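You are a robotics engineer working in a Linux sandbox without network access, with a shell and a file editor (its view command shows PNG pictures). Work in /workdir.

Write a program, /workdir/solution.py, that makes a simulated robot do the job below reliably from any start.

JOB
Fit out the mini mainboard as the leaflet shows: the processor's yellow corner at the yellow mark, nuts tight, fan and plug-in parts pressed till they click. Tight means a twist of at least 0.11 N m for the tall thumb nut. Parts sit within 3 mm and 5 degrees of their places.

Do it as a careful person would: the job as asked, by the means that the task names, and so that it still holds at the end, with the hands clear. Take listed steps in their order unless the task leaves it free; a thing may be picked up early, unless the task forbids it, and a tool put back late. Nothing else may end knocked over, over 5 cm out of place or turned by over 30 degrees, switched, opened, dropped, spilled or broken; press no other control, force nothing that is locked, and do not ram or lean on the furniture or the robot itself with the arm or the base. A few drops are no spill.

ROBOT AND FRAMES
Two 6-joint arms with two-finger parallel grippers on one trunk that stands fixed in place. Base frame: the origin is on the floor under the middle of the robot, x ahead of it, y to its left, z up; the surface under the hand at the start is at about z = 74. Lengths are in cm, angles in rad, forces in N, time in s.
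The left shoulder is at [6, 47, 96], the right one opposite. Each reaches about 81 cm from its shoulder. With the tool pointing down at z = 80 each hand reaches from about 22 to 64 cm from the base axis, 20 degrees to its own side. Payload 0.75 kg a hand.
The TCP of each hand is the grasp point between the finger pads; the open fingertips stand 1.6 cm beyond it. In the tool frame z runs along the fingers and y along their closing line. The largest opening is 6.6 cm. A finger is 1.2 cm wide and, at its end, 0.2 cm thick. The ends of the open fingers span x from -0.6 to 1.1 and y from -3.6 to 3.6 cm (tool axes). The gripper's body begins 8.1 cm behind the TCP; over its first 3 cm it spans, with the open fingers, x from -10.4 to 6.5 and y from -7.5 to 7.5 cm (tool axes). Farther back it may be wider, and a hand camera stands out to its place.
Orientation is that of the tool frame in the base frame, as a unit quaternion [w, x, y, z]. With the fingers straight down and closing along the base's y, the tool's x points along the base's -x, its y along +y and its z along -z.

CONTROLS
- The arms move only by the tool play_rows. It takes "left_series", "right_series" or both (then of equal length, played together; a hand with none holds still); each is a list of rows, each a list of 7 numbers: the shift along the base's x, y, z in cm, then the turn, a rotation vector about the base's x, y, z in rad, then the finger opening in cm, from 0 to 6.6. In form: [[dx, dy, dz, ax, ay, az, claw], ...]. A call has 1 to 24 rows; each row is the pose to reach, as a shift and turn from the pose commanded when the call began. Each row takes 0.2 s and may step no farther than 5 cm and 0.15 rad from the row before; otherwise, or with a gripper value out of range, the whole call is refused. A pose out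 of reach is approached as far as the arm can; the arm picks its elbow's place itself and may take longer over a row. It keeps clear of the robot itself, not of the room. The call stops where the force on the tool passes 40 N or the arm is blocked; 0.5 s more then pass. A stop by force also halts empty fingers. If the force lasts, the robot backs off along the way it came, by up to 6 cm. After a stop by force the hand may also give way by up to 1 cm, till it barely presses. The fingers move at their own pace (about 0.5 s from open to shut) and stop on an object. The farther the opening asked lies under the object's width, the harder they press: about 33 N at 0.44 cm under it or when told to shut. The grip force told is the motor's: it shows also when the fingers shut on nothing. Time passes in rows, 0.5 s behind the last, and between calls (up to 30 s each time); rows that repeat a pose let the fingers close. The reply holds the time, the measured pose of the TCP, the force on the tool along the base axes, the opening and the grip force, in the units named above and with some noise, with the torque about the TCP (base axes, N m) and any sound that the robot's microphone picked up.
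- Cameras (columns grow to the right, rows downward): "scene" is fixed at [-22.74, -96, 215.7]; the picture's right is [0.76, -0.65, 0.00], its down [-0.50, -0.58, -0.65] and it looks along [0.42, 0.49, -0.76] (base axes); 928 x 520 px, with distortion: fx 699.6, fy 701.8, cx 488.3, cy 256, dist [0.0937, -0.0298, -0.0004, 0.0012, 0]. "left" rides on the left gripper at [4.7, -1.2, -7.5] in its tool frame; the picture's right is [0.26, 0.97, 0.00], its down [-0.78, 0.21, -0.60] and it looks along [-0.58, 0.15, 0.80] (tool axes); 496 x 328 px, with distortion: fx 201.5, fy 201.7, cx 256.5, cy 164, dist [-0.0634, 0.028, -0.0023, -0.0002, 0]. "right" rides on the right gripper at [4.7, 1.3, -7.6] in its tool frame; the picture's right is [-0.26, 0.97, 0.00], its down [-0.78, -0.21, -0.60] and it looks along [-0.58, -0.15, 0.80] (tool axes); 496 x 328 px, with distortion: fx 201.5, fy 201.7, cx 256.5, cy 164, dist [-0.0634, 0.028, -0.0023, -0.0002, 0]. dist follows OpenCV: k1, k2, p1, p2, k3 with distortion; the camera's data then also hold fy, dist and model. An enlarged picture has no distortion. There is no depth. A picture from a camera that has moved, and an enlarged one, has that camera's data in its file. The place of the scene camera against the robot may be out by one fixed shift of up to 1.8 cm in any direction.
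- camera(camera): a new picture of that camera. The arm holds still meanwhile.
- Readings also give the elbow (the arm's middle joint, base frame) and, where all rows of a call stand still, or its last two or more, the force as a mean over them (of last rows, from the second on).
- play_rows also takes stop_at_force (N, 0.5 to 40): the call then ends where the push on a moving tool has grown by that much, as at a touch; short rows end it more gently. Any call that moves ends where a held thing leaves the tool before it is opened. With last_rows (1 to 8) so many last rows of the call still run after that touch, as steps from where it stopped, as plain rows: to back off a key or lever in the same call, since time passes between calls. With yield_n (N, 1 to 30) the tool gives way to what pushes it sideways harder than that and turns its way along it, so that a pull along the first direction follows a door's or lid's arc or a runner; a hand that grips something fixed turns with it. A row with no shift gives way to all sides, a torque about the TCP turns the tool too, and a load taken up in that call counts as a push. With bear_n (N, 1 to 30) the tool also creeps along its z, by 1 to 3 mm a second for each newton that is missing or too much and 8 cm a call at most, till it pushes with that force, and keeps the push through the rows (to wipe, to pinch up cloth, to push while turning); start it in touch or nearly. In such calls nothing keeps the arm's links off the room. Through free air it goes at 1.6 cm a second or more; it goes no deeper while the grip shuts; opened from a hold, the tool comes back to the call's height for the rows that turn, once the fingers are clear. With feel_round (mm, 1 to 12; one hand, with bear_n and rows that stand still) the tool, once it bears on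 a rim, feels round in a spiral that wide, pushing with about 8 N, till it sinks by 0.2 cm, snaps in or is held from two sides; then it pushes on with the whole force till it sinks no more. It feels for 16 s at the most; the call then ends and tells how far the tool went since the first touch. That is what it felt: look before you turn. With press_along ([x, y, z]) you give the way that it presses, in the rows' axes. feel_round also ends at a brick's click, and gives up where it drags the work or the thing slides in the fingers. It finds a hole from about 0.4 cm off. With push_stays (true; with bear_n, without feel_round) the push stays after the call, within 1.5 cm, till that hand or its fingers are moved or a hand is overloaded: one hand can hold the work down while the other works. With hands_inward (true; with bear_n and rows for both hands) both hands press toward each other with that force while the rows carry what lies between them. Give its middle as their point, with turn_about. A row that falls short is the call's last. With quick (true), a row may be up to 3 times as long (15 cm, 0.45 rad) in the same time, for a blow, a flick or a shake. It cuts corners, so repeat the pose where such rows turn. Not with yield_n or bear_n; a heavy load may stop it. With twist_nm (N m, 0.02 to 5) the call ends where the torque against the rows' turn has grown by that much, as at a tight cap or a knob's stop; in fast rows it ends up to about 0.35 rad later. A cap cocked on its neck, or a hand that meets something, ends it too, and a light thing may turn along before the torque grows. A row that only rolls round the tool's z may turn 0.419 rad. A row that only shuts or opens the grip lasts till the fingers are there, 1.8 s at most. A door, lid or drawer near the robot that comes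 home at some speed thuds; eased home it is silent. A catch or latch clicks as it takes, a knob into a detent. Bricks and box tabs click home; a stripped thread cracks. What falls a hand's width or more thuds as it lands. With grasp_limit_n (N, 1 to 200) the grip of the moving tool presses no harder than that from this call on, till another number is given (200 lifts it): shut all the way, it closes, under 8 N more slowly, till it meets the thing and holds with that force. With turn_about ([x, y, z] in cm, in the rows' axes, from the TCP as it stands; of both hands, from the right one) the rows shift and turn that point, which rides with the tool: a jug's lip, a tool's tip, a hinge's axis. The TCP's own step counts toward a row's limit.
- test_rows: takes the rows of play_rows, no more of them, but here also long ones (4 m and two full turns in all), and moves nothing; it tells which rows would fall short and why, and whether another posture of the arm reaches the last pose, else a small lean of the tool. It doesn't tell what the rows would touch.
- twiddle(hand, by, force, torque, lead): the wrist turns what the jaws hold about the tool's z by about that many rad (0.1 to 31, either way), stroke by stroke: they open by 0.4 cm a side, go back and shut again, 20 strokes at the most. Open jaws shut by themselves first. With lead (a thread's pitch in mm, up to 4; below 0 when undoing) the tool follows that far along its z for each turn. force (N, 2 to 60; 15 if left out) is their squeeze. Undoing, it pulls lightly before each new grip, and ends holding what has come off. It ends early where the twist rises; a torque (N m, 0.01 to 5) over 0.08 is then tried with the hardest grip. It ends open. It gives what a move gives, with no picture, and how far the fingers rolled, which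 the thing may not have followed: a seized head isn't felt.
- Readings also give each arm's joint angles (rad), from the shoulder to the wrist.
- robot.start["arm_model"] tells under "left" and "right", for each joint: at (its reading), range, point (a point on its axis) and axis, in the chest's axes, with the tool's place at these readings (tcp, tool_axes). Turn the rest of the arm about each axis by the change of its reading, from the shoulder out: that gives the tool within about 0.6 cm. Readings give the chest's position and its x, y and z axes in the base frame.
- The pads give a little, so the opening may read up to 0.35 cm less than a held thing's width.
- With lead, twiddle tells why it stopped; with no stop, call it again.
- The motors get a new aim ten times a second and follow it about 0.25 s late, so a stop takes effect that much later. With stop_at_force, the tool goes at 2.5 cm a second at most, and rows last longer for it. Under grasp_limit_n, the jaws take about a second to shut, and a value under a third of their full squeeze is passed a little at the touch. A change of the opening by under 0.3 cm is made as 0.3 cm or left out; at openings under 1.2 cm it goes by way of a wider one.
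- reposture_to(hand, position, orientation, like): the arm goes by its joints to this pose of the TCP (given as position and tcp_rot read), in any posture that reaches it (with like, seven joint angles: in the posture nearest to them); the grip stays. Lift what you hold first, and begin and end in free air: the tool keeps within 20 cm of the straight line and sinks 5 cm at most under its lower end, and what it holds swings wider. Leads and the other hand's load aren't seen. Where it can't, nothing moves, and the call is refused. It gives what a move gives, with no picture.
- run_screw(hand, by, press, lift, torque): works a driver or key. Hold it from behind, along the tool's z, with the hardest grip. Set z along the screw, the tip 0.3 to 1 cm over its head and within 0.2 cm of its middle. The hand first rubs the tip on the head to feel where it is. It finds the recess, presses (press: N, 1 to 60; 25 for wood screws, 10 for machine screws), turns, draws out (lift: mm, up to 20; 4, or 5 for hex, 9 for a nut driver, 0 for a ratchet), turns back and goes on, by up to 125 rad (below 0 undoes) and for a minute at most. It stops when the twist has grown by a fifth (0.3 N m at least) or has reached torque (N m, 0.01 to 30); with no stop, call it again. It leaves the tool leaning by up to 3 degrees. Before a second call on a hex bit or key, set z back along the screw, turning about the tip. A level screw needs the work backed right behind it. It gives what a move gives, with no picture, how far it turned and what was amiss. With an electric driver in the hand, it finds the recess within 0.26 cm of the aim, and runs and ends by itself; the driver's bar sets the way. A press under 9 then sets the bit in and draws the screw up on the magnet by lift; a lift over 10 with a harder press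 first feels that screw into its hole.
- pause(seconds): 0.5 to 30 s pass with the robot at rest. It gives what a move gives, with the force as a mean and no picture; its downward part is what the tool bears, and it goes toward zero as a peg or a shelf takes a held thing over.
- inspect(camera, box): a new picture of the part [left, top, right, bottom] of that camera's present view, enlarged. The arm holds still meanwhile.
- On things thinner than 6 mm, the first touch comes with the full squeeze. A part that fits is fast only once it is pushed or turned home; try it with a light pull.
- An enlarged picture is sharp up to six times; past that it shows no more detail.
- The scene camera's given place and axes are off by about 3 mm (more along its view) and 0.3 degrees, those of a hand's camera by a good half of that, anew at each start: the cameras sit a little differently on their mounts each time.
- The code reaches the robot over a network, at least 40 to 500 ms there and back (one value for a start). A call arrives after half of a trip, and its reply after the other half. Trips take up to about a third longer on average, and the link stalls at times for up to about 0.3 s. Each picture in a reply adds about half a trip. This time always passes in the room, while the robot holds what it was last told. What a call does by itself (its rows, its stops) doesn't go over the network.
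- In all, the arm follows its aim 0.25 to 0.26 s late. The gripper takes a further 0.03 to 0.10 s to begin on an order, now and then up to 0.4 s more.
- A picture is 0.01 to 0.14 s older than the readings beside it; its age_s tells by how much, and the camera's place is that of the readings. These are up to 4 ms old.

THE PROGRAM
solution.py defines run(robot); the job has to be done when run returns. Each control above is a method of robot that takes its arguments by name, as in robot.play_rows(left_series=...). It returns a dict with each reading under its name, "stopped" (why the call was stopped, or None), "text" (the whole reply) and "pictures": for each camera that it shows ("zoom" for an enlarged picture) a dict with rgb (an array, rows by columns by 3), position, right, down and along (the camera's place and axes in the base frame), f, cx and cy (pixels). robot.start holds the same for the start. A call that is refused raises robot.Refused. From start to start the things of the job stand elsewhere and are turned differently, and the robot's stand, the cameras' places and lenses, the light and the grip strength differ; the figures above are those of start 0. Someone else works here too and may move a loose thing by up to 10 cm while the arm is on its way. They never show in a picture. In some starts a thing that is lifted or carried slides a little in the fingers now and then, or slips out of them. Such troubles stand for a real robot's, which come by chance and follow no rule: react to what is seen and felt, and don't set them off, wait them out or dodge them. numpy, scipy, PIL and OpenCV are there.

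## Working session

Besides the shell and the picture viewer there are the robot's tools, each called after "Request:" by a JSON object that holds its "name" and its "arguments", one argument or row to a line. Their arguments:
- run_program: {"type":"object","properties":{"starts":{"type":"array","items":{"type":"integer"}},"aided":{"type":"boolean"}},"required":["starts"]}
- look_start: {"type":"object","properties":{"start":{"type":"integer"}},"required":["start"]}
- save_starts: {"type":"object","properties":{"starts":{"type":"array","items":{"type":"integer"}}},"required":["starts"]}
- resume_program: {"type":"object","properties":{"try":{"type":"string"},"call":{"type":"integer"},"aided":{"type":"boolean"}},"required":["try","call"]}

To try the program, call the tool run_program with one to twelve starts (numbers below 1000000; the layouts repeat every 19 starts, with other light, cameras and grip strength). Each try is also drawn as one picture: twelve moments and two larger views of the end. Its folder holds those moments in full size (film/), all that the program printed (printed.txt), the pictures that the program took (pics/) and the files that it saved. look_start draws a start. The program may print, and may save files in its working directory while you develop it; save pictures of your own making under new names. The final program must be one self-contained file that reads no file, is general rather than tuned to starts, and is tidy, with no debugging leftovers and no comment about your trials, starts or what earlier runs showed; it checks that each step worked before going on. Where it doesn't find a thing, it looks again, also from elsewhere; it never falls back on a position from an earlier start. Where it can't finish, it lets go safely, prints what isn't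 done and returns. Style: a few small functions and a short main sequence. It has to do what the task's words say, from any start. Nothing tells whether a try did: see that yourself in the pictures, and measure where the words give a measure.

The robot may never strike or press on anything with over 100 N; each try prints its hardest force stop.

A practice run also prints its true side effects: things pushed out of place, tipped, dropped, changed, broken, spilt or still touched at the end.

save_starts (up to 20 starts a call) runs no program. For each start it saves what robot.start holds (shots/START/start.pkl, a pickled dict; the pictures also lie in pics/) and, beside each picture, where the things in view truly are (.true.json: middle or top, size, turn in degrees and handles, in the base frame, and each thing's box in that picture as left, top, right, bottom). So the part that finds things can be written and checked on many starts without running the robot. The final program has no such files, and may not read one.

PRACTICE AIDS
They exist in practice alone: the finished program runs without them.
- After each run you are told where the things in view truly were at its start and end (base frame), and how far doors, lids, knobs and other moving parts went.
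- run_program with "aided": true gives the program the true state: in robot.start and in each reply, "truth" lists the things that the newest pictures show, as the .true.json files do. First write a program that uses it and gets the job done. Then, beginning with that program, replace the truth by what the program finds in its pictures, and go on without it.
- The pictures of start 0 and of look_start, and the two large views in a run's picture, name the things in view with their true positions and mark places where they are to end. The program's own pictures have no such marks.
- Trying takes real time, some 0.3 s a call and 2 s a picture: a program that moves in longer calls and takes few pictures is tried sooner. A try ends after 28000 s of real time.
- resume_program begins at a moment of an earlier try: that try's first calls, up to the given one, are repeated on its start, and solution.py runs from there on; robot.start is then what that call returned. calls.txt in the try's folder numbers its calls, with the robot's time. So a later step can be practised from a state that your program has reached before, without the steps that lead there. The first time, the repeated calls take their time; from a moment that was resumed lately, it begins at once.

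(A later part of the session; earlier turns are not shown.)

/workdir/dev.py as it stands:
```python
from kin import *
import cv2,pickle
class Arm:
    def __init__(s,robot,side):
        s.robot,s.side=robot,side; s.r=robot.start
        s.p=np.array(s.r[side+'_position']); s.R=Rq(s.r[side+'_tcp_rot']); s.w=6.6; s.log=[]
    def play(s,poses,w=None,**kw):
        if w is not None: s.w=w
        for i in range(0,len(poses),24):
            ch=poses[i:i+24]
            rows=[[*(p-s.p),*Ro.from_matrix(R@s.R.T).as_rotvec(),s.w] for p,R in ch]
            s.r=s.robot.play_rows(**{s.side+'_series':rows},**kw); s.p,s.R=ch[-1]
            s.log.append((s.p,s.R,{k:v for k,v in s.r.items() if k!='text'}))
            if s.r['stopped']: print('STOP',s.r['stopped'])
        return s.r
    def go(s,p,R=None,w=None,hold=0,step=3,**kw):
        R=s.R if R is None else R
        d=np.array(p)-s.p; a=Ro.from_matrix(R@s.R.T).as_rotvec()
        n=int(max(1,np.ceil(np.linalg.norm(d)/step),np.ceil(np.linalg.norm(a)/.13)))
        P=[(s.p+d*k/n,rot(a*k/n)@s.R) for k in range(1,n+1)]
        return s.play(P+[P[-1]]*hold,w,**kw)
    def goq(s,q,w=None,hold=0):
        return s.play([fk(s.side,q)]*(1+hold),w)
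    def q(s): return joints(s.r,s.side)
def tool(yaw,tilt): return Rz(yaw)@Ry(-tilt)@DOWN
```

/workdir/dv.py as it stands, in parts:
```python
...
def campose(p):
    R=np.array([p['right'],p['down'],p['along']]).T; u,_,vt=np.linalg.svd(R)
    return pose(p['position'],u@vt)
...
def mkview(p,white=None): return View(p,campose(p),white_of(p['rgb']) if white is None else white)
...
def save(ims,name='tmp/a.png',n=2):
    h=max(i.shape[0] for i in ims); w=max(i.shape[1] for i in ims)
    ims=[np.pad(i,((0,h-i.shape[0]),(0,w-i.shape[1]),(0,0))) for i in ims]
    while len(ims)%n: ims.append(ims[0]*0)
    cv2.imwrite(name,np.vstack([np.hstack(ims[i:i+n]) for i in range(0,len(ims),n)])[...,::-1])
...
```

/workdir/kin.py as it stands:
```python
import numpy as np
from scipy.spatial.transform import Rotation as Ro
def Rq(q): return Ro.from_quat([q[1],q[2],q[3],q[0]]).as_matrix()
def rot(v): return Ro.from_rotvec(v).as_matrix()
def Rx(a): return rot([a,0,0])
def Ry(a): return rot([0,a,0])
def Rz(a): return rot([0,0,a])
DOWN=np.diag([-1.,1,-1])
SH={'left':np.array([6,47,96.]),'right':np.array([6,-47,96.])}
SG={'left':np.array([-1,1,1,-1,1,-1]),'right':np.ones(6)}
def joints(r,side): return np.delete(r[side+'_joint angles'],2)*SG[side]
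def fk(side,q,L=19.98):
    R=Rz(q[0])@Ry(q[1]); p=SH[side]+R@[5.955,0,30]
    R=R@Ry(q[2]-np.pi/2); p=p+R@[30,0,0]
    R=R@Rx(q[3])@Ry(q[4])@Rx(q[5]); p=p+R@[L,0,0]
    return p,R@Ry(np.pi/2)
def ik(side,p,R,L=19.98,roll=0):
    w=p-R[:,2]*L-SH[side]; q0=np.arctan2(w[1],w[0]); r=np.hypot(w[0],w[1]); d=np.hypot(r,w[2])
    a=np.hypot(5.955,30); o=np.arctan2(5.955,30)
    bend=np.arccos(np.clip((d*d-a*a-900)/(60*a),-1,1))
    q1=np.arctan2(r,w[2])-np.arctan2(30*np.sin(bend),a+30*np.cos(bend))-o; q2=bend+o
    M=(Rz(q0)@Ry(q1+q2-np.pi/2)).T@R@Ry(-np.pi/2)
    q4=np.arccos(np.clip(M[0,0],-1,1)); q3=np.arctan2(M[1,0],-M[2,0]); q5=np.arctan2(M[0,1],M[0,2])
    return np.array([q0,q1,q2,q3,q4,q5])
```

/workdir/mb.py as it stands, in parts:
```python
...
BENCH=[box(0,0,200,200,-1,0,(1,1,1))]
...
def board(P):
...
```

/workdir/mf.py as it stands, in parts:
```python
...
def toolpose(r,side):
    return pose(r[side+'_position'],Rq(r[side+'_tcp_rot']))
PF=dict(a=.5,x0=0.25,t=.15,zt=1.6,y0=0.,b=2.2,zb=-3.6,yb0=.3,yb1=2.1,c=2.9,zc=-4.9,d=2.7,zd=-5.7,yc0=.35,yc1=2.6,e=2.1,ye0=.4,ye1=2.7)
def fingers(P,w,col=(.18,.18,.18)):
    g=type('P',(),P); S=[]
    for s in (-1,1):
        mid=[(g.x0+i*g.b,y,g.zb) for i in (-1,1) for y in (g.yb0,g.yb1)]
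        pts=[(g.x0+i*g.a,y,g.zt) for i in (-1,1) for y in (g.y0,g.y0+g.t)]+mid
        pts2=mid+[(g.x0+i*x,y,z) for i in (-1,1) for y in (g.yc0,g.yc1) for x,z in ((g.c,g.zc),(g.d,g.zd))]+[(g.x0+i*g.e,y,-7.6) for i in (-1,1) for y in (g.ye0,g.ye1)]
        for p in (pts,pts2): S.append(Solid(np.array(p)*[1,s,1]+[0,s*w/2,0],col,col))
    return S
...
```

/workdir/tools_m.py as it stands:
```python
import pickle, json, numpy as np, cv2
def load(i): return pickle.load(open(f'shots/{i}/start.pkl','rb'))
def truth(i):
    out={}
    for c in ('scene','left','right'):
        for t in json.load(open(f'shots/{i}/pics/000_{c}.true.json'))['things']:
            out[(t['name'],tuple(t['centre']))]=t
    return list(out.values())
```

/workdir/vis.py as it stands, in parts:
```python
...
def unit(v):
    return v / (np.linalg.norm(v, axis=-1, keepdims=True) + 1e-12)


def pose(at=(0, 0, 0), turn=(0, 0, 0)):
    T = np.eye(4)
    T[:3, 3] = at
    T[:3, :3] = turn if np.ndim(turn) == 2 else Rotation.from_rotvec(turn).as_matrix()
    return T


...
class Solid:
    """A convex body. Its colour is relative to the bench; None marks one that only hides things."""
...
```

```bash
cd /workdir
cat > mk3.py <<'E'
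from mf import *
import kin,glob,json
from dev import tool
np.set_printoptions(suppress=True,linewidth=220)
P,_,_=pickle.load(open('tmp/board.pkl','rb')); P['stz']=3.8; S=board(P); PF=pickle.load(open('tmp/pf.pkl','rb'))
F=[Solid(s.corners+np.sign(s.corners-s.middle)*.15) for s in fingers(PF,6.6)]
from tools_m import load
s=load(3); cam=inv(toolpose(s,'left'))@campose(s['pictures']['left'])
m=s['arm_model']['left']; p,R=kin.fk('left',np.delete(m['at'],2)*kin.SG['left']); cam=inv(pose(p,R))@campose(s['pictures']['left'])
fs=sorted(glob.glob('runs/008_start3/pics/*zoom.json')); q0=kin.ik('left',np.array([36,3,84.]),tool(0,.1)); k=0
B=pose([37.5,-.7,74],Z*np.radians(-84)); T=B; first=True
for j,(amp,st) in enumerate([(12,2),(24,4),(24,4),(28,4),(24,4),(28,4)]):
    seq=list(range(0,amp+1,st))+list(range(amp-st,-amp-1,-st))+list(range(-amp+st,1,st)); M=[];Tr=[]
    for d in seq:
        p={a:np.array(b) for a,b in json.load(open(fs[k])).items()}; p['rgb']=cv2.imread(fs[k][:-4]+'png')[...,::-1]; k+=1
        v=mkview(p); Tt=v.T@inv(cam); v.covers=[(F,Tt)]; M.append((kin.ik('left',Tt[:3,3],Tt[:3,:3])-q0)*1e3)
        T,sh,_=fit(S,T,np.array([.7,.7,.7,.04,.04,.04])*(1 if first else .2),[v],[(BENCH,T)],rounds=6 if first else 3)
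        if first: B=T
        first=False
        tt=B@inv(T)@Tt; Tr.append(tt[:3,3]-Tt[:3,3])
    M=np.array(M); Tr=np.array(Tr)*10
    print('J',j+1,'cmd ',np.array(seq)*1.); print('     meas',M[:,j].round(1)); print('  others first',M[0].round(1),'last',M[-1].round(1),'sd',M.std(0).round(1))
    ax=kin.fk('left',q0+np.eye(6)[j]*1e-3)[0]-kin.fk('left',q0)[0]
    print('  true-read mm along',(Tr@unit(ax)).round(1),'lever',np.linalg.norm(ax).round(3)*1e3,'sd',Tr.std(0).round(2))
E
time python3 mk3.py
```

```text
J 1 cmd  [  0.   2.   4.   6.   8.  10.  12.  10.   8.   6.   4.   2.   0.  -2.  -4.  -6.  -8. -10. -12. -10.  -8.  -6.  -4.  -2.   0.]
     meas [ 2.8  2.7  2.4  2.5  5.1  5.3  8.3  8.4  8.4  8.4  8.   8.   5.   4.   1.2 -0.4 -1.4 -5.1 -7.5 -7.6 -7.6 -7.7 -7.8 -7.7 -6.7]
  others first [ 2.8  8.3  3.4 -0.3  0.4  7.3] last [-6.7 13.2  7.6  2.6  5.1  0.5] sd [6.1 1.4 2.3 1.7 4.4 2.5]
  true-read mm along [ 0.   0.1  0.2  0.3  0.4  0.3  0.1  0.1  0.1  0.2  0.4  0.4  0.3  0.3  0.4  0.4  0.1  0.3  0.  -0.   0.   0.1  0.3  0.2  0.2] lever 53.0 sd [0.18 0.19 0.08]
J 2 cmd  [  0.   4.   8.  12.  16.  20.  24.  20.  16.  12.   8.   4.   0.  -4.  -8. -12. -16. -20. -24. -20. -16. -12.  -8.  -4.   0.]
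     meas [13.4 13.1 16.2 23.8 27.  33.2 34.8 35.2 35.3 35.9 35.7 35.7 34.5 31.5 27.4 22.4 22.2 18.7 18.  16.  15.6 15.  15.1 15.3 14.2]
  others first [-6.5 13.4  7.3  2.7  5.3  0.5] last [-1.2 14.2  6.4 -3.6  5.9  3.9] sd [1.3 8.7 1.6 1.3 3.  1. ]
  true-read mm along [0.3 0.3 0.2 0.2 0.1 0.2 0.3 0.3 0.2 0.1 0.3 0.3 0.2 0.  0.3 0.3 0.2 0.2 0.1 0.3 0.2 0.3 0.3 0.1 0.1] lever 55.0 sd [0.14 0.19 0.09]
J 3 cmd  [  0.   4.   8.  12.  16.  20.  24.  20.  16.  12.   8.   4.   0.  -4.  -8. -12. -16. -20. -24. -20. -16. -12.  -8.  -4.   0.]
     meas [ 6.   5.4  8.3 15.3 20.4 19.8 21.5 21.3 22.4 22.4 22.  14.4  5.9  1.8  0.1 -0.9 -0.2 -7.8 -9.9 -8.9 -8.9 -7.3 -3.4 -2.2  8.2]
  others first [-1.  14.3  6.  -3.7  6.3  4.1] last [ 0.7 16.9  8.2  0.1 -8.7  4.5] sd [ 0.5  0.9 11.3  1.7  4.6  0.2]
  true-read mm along [ 0.2  0.2 -0.   0.4  0.2  0.4  0.6  0.6  0.5  0.3  0.2  0.4  0.4  0.2  0.4  0.4  0.4  0.3  0.3  0.1  0.3  0.   0.4  0.5  0.2] lever 42.0 sd [0.17 0.2  0.13]
J 4 cmd  [  0.   4.   8.  12.  16.  20.  24.  28.  24.  20.  16.  12.   8.   4.   0.  -4.  -8. -12. -16. -20. -24. -28. -24. -20. -16. -12.  -8.  -4.   0.]
     meas [  0.1   1.2   1.2  10.6  10.7  10.7  20.8  28.4  28.8  18.9  18.6  11.5  10.8   4.1   4.   -3.5  -3.5 -11.  -11.  -20.5 -20.1 -27.4 -27.4 -20.4 -20.3 -10.9 -11.5  -3.9  -3.7]
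  others first [ 0.8 16.9  8.6  0.1 -8.7  4.5] last [ 0.7 18.2  7.1 -3.7 -1.3  1.4] sd [ 0.2  0.6  1.  15.6  3.1  1.5]
  true-read mm along [0.1 0.4 0.3 0.2 0.2 0.2 0.3 0.4 0.4 0.3 0.2 0.2 0.2 0.3 0.3 0.4 0.2 0.3 0.2 0.2 0.2 0.4 0.3 0.2 0.1 0.3 0.3 0.4 0.2] lever 18.0 sd [0.09 0.11 0.1 ]
J 5 cmd  [  0.   4.   8.  12.  16.  20.  24.  20.  16.  12.   8.   4.   0.  -4.  -8. -12. -16. -20. -24. -20. -16. -12.  -8.  -4.   0.]
     meas [ -1.6   8.9   9.1  19.9  19.5  26.   26.2  26.1  26.   17.   17.1   4.5   4.2   4.2  -5.   -4.9 -16.  -17.9 -17.9 -18.  -20.1 -14.5 -10.8   0.1   0.2]
  others first [ 0.5 18.2  7.5 -3.6 -1.6  1.2] last [ 0.2 18.8  6.5 -1.2  0.2  0.7] sd [ 0.3  0.4  0.8  1.  15.5  0.3]
  true-read mm along [0.3 0.2 0.3 0.4 0.4 0.2 0.4 0.4 0.3 0.2 0.3 0.4 0.3 0.3 0.1 0.2 0.1 0.1 0.2 0.2 0.  0.4 0.3 0.4 0.1] lever 20.0 sd [0.09 0.13 0.11]
J 6 cmd  [  0.   4.   8.  12.  16.  20.  24.  28.  24.  20.  16.  12.   8.   4.   0.  -4.  -8. -12. -16. -20. -24. -28. -24. -20. -16. -12.  -8.  -4.   0.]
     meas [  0.7   0.7   2.5   2.6  13.1  13.1  17.4  17.3  17.4  18.   18.   17.9  15.8  15.1  11.8  -0.2  -5.7  -5.9  -8.4 -12.2 -15.5 -17.9 -18.2 -18.1 -18.2 -15.6 -15.4 -15.4  -3.5]
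  others first [-0.2 19.4  5.8 -0.9  3.6  0.7] last [ 0.6 19.9  4.8 -0.2  5.  -3.5] sd [ 0.2  0.3  0.7  0.4  3.1 13.7]
  true-read mm along [0. 0. 0. 0. 0. 0. 0. 0. 0. 0. 0. 0. 0. 0. 0. 0. 0. 0. 0. 0. 0. 0. 0. 0. 0. 0. 0. 0. 0.] lever 0.0 sd [0.09 0.08 0.09]
real	0m20.016s
user	0m39.126s
sys	0m0.214s
```

```bash
cd /workdir
cat > solution.py <<'E'
import sys; sys.path.insert(0,'/workdir')
from dev import *
np.set_printoptions(suppress=True,linewidth=220)
def run(robot):
    a=Arm(robot,'left'); out=[]; rng=np.random.default_rng(0)
    def sync(p,R):
        a.r=robot.reposture_to(hand='left',position=list(p),orientation=list(np.roll(Ro.from_matrix(R).as_quat(),1))); a.p=np.array(p,float); a.R=R
    sync([36,3,84],tool(0,.1)); p0=a.p.copy(); R0=a.R
    def trial(name,path,n=12,**kw):
        E=[];Q=[]
        for k in range(n):
            p=p0+rng.uniform(-.15,.15,3); q=ik('left',p,R0)
            r=a.play(path(p,q),**kw); E.append(np.array(r['left_position'])-p); Q.append(a.q()-q)
        E=np.array(E[1:])*10; Q=np.array(Q[1:])*1e3; print(name,'mean',E.mean(0).round(1),'sd mm',E.std(0).round(2),'q',Q.mean(0).round(0),Q.std(0).round(1))
    up=lambda p,h:(p+[0,0,h],R0)
    trial('vert fast',lambda p,q:[up(p,2),up(p,2),up(p,0)])
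    trial('vert slow',lambda p,q:[up(p,2),up(p,2)]+[up(p,h) for h in (1.6,1.2,.8,.4,0)])
    D=np.array([12,-30,-20,25,25,25])*1e-3
    J=lambda q,s:fk('left',q+D*s)
    trial('joint fast',lambda p,q:[J(q,1.3),J(q,1.3),J(q,0)])
    trial('joint slow',lambda p,q:[J(q,1.3),J(q,1.3)]+[J(q,s) for s in (1,.75,.5,.25,0)])
    W=np.array([9,0,0,20,20,20])*1e-3
    trial('dither then down',lambda p,q:[fk('left',ik('left',*up(p,2))+W*s) for s in (1,-.8,.6,-.45,.3,-.2,0)]+[up(p,1),up(p,0)])
    W2=np.array([9,24,18,20,20,20])*1e-3
    trial('dither all',lambda p,q:[fk('left',q+W2*s) for s in (1,-.9,.8,-.7,.6,-.5,.4,-.3,.2,-.1,0)])
    trial('dither while down',lambda p,q:[up(p,2)]+[fk('left',ik('left',*up(p,h))+W*s) for h,s in zip(np.linspace(2,0,9),(1,-.9,.8,-.7,.6,-.5,.4,-.3,0))])
    D=np.array([12,0,0,25,0,25])*1e-3
    trial('side then down',lambda p,q:[fk('left',ik('left',*up(p,2))+D*1.3)]*2+[up(p,2),up(p,2),up(p,0)])
    a.go([36,3,90]); a.go([33,11.5,90],DOWN,w=0,hold=3); a.go([33,11.5,76.3],step=1)
    for y in np.arange(11.2,6,-.4):
        r=a.go([33,y,76.3],hold=2); print('y',round(y,1),r['left_position'],r.get('left_mean force'))
    a.go([33,11,90])
E
```

```text
(no output)
```

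Request:
{"name": "run_program", "arguments": {
  "starts": [3],
  "aided": true
}}

```text
start 3: the program ran to its end; ended at 210 s after 114 calls; force stops 0; side effects: none; picture: runs/009_start3/film.png
truly, at the start (base frame, cm): green mainboard middle [37.5, -0.7, 76.0], turned -84.0 degrees; processor middle [31.1, 18.0, 75.7], turned -71.0 degrees; low cooler middle [41.1, 16.9, 75.5], turned -9.0 degrees; orange spacer middle [24.9, 1.3, 74.6], turned -104.0 degrees; orange spacer middle [24.1, 10.8, 74.6], turned -150.0 degrees; orange spacer middle [31.9, 24.6, 74.6], turned -136.0 degrees; orange spacer middle [29.9, 28.7, 74.6], turned -167.0 degrees; tall thumb nut middle [43.4, -16.9, 75.0], turned -93.0 degrees; tall thumb nut middle [46.2, -22.1, 76.4], turned -90.0 degrees; tall thumb nut middle [52.0, -28.8, 75.0], turned 164.0 degrees; tall thumb nut middle [57.8, -34.0, 75.0], turned 10.0 degrees; red memory module middle [32.8, -16.2, 76.2], turned -86.0 degrees; red memory module middle [33.0, -20.3, 76.2], turned -86.0 degrees; small fan middle [41.8, 27.0, 74.6], turned -61.0 degrees; blue drive middle [28.2, -37.5, 74.6], turned -7.0 degrees; gold heat sink middle [53.8, -38.9, 74.8], turned -92.0 degrees
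truly, at the end (base frame, cm): green mainboard middle [37.6, -1.0, 76.0], turned -84.0 degrees; processor middle [31.1, 18.0, 75.7], turned -71.0 degrees; low cooler middle [41.1, 16.9, 75.5], turned -9.0 degrees; orange spacer middle [24.9, 1.3, 74.6], turned -104.0 degrees; orange spacer middle [24.1, 10.8, 74.6], turned -150.0 degrees; orange spacer middle [31.9, 24.6, 74.6], turned -136.0 degrees; orange spacer middle [29.9, 28.7, 74.6], turned -167.0 degrees; tall thumb nut middle [43.4, -16.9, 75.0], turned -93.0 degrees; tall thumb nut middle [46.2, -22.1, 76.4], turned -90.0 degrees; tall thumb nut middle [52.0, -28.8, 75.0], turned 164.0 degrees; tall thumb nut middle [57.8, -34.0, 75.0], turned 10.0 degrees; red memory module middle [32.8, -16.2, 76.2], turned -86.0 degrees; red memory module middle [33.0, -20.3, 76.2], turned -86.0 degrees; small fan middle [41.8, 27.0, 74.6], turned -61.0 degrees; blue drive middle [28.2, -37.5, 74.6], turned -7.0 degrees; gold heat sink middle [53.8, -38.9, 74.8], turned -92.0 degrees
vert fast mean [-0.6  2.3 -5.6] sd mm [1.03 1.27 1.27] q [ 2. 10.  1.  1.  2.  5.] [1.5 4.9 8.5 0.2 4.8 1.7]
vert slow mean [-0.2  2.2 -5.4] sd mm [0.35 0.8  1.31] q [1. 9. 1. 0. 2. 6.] [1.  1.6 3.1 0.2 2.3 1.2]
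joint fast mean [ 1.9  2.7 -4. ] sd mm [1.79 0.97 1.79] q [ 4. 11. -6.  3.  8.  7.] [3.4 5.1 5.8 1.4 3.6 4. ]
joint slow mean [ 1.4  2.7 -4.9] sd mm [0.55 0.62 1.01] q [ 4. 10. -2.  3.  4.  7.] [1.2 3.8 5.1 1.7 4.2 2.2]
dither then down mean [-0.4  2.2 -4.9] sd mm [0.67 0.66 1.04] q [ 2.  9.  1. -2.  3.  7.] [1.  0.9 4.4 1.9 3.7 1.7]
dither all mean [ -2.9   5.4 -15.1] sd mm [1.15 0.74 1.72] q [ 1. 24.  9. -2.  2.  3.] [1.4 3.6 3.5 1.7 3.5 1.7]
dither while down mean [-1.1  2.3 -6.2] sd mm [0.71 0.68 1.56] q [ 1. 10.  4. -2.  1.  3.] [1.7 2.9 4.4 2.3 3.3 2.5]
side then down mean [ 0.7  3.8 -5.4] sd mm [0.53 1.12 1.39] q [ 5.  8.  4. -0.  2.  8.] [1.6 4.3 7.9 1.6 5.1 3. ]
y 11.2 [32.7, 11.74, 75.75] [-1.34, 1.76, 0.99]
y 10.8 [32.79, 11.57, 75.79] [-2.19, 2.85, 1.31]
y 10.4 [32.68, 11.11, 75.69] [-1.71, 2.72, 1.02]
y 10.0 [32.74, 10.69, 75.65] [-1.72, 3.03, 1.13]
y 9.6 [32.7, 10.35, 75.55] [-1.86, 3.08, 1.4]
y 9.2 [32.78, 9.95, 75.57] [-1.8, 3.33, 1.02]
y 8.8 [32.77, 9.44, 75.59] [-1.79, 3.42, 1.1]
y 8.4 [32.81, 9.04, 75.51] [-2.06, 3.37, 1.04]
y 8.0 [32.74, 8.61, 75.58] [-2.16, 3.18, 0.98]
y 7.6 [32.77, 8.57, 75.57] [-3.32, 6.39, 3.74]
y 7.2 [32.83, 8.54, 75.55] [-5.8, 10.66, 7.74]
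y 6.8 [32.85, 8.52, 75.55] [-7.9, 15.65, 11.61]
y 6.4 [32.95, 8.3, 75.58] [-8.65, 17.52, 12.82]
```

```bash
cd /workdir
cat > solution.py <<'E'
import sys; sys.path.insert(0,'/workdir')
from dev import *
def proj(p,X):
    d=np.array(X)-p['position']; x=d@p['right']/(d@p['along']); y=d@p['down']/(d@p['along']); r=x*x+y*y; k=1+p['dist'][0]*r+p['dist'][1]*r*r
    return np.array([p['cx']+p['f']*x*k,p['cy']+p['f']*y*k])
def run(robot):
    T=robot.start['truth']; A={s:Arm(robot,s) for s in ('left','right')}; out=[]
    for side,sg in (('left',1),('right',-1)): A[side].go([30,sg*45,100],DOWN)
    seen=set()
    for t in T:
        if t['name'] in seen or 'mainb' in t['name']: continue
        seen.add(t['name']); c=np.array(t['centre']); a=A['left' if c[1]>0 else 'right']
        az=np.arctan2(*(c-SH[a.side])[1::-1])
        for yaw,tilt in ((az-1.3,-.2),(az,.45),(az+1.3,0.1)):
            R=tool(yaw,tilt); p=c-R@[-.8,0,6+max(t['size'])*.25]
            a.go(np.r_[a.p[:2],92]); a.go(np.r_[p[:2],92],R); a.go(p)
            pic=robot.camera(camera=a.side)['pictures'][a.side]; u=proj(pic,c); h=min(150,25+12*max(t['size']))
            b=np.r_[u-[h,h*.66],u+[h,h*.66]].clip(0,[496,328,496,328])
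            z=robot.inspect(camera=a.side,box=[int(x) for x in b])['pictures']['zoom']
            out.append((t,z,a.side,{k:v for k,v in a.r.items() if k!='text'},pic))
    a=A['left']; a.go(np.r_[a.p[:2],95]); a.go([45,3,95],tool(0,.3)); robot.camera(camera='left')
    for b in ([200,30,300,96],[270,50,370,116],[200,90,300,156],[150,20,250,86]): robot.inspect(camera='left',box=b)
    pickle.dump(out,open('data.pkl','wb'))
E
```

```text
(no output)
```

Request:
{"name": "run_program", "arguments": {
  "starts": [5],
  "aided": true
}}

```text
start 5: the program ran to its end; ended at 197 s after 144 calls; force stops 0; side effects: none; picture: runs/010_start5/film.png
truly, at the start (base frame, cm): green mainboard middle [48.6, -1.4, 76.0], turned -90.0 degrees; processor middle [35.6, 12.4, 75.7], turned -78.0 degrees; low cooler middle [51.6, 15.7, 75.5], turned -86.0 degrees; orange spacer middle [43.4, 18.7, 74.6], turned -144.0 degrees; orange spacer middle [47.7, 29.0, 74.6], turned -48.0 degrees; orange spacer middle [36.9, 23.3, 74.6], turned 134.0 degrees; tall thumb nut middle [56.2, -17.3, 76.4], turned -90.0 degrees; tall thumb nut middle [52.2, -21.2, 75.0], turned 25.0 degrees; tall thumb nut middle [51.6, -26.6, 74.9], turned 146.0 degrees; tall thumb nut middle [52.5, -32.1, 75.0], turned 122.0 degrees; red memory module middle [41.6, -19.4, 76.2], turned -79.0 degrees; red memory module middle [42.4, -23.6, 76.2], turned -79.0 degrees; small fan middle [48.2, 35.8, 74.6], turned 42.0 degrees; blue drive middle [38.9, -39.3, 74.6], turned -115.0 degrees; gold heat sink middle [65.3, -30.6, 74.8], turned 19.0 degrees; purple radio module middle [39.2, -31.1, 74.7], turned -161.0 degrees
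truly, at the end (base frame, cm): green mainboard middle [48.6, -1.4, 76.0], turned -90.0 degrees; processor middle [35.6, 12.4, 75.7], turned -78.0 degrees; low cooler middle [51.6, 15.7, 75.5], turned -86.0 degrees; orange spacer middle [43.4, 18.7, 74.6], turned -144.0 degrees; orange spacer middle [47.7, 29.0, 74.6], turned -48.0 degrees; orange spacer middle [36.9, 23.3, 74.6], turned 134.0 degrees; orange spacer middle [56.8, 32.1, 74.6], turned 65.0 degrees; tall thumb nut middle [56.2, -17.3, 76.4], turned -90.0 degrees; tall thumb nut middle [52.2, -21.2, 75.0], turned 25.0 degrees; tall thumb nut middle [51.6, -26.6, 74.9], turned 146.0 degrees; tall thumb nut middle [52.5, -32.1, 75.0], turned 122.0 degrees; red memory module middle [41.6, -19.4, 76.2], turned -79.0 degrees; red memory module middle [42.4, -23.6, 76.2], turned -79.0 degrees; small fan middle [48.2, 35.8, 74.6], turned 42.0 degrees; blue drive middle [38.9, -39.3, 74.6], turned -115.0 degrees; gold heat sink middle [65.3, -30.6, 74.8], turned 19.0 degrees
```

```bash
cd /workdir; python3 -c "
from dv import *
import glob
D=pickle.load(open(glob.glob('runs/010*/data.pkl')[0],'rb'))
save([cv2.resize(d[1]['rgb'],(330,216),interpolation=cv2.INTER_AREA) for d in D],n=6)
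"
```

```text
(no output)
```

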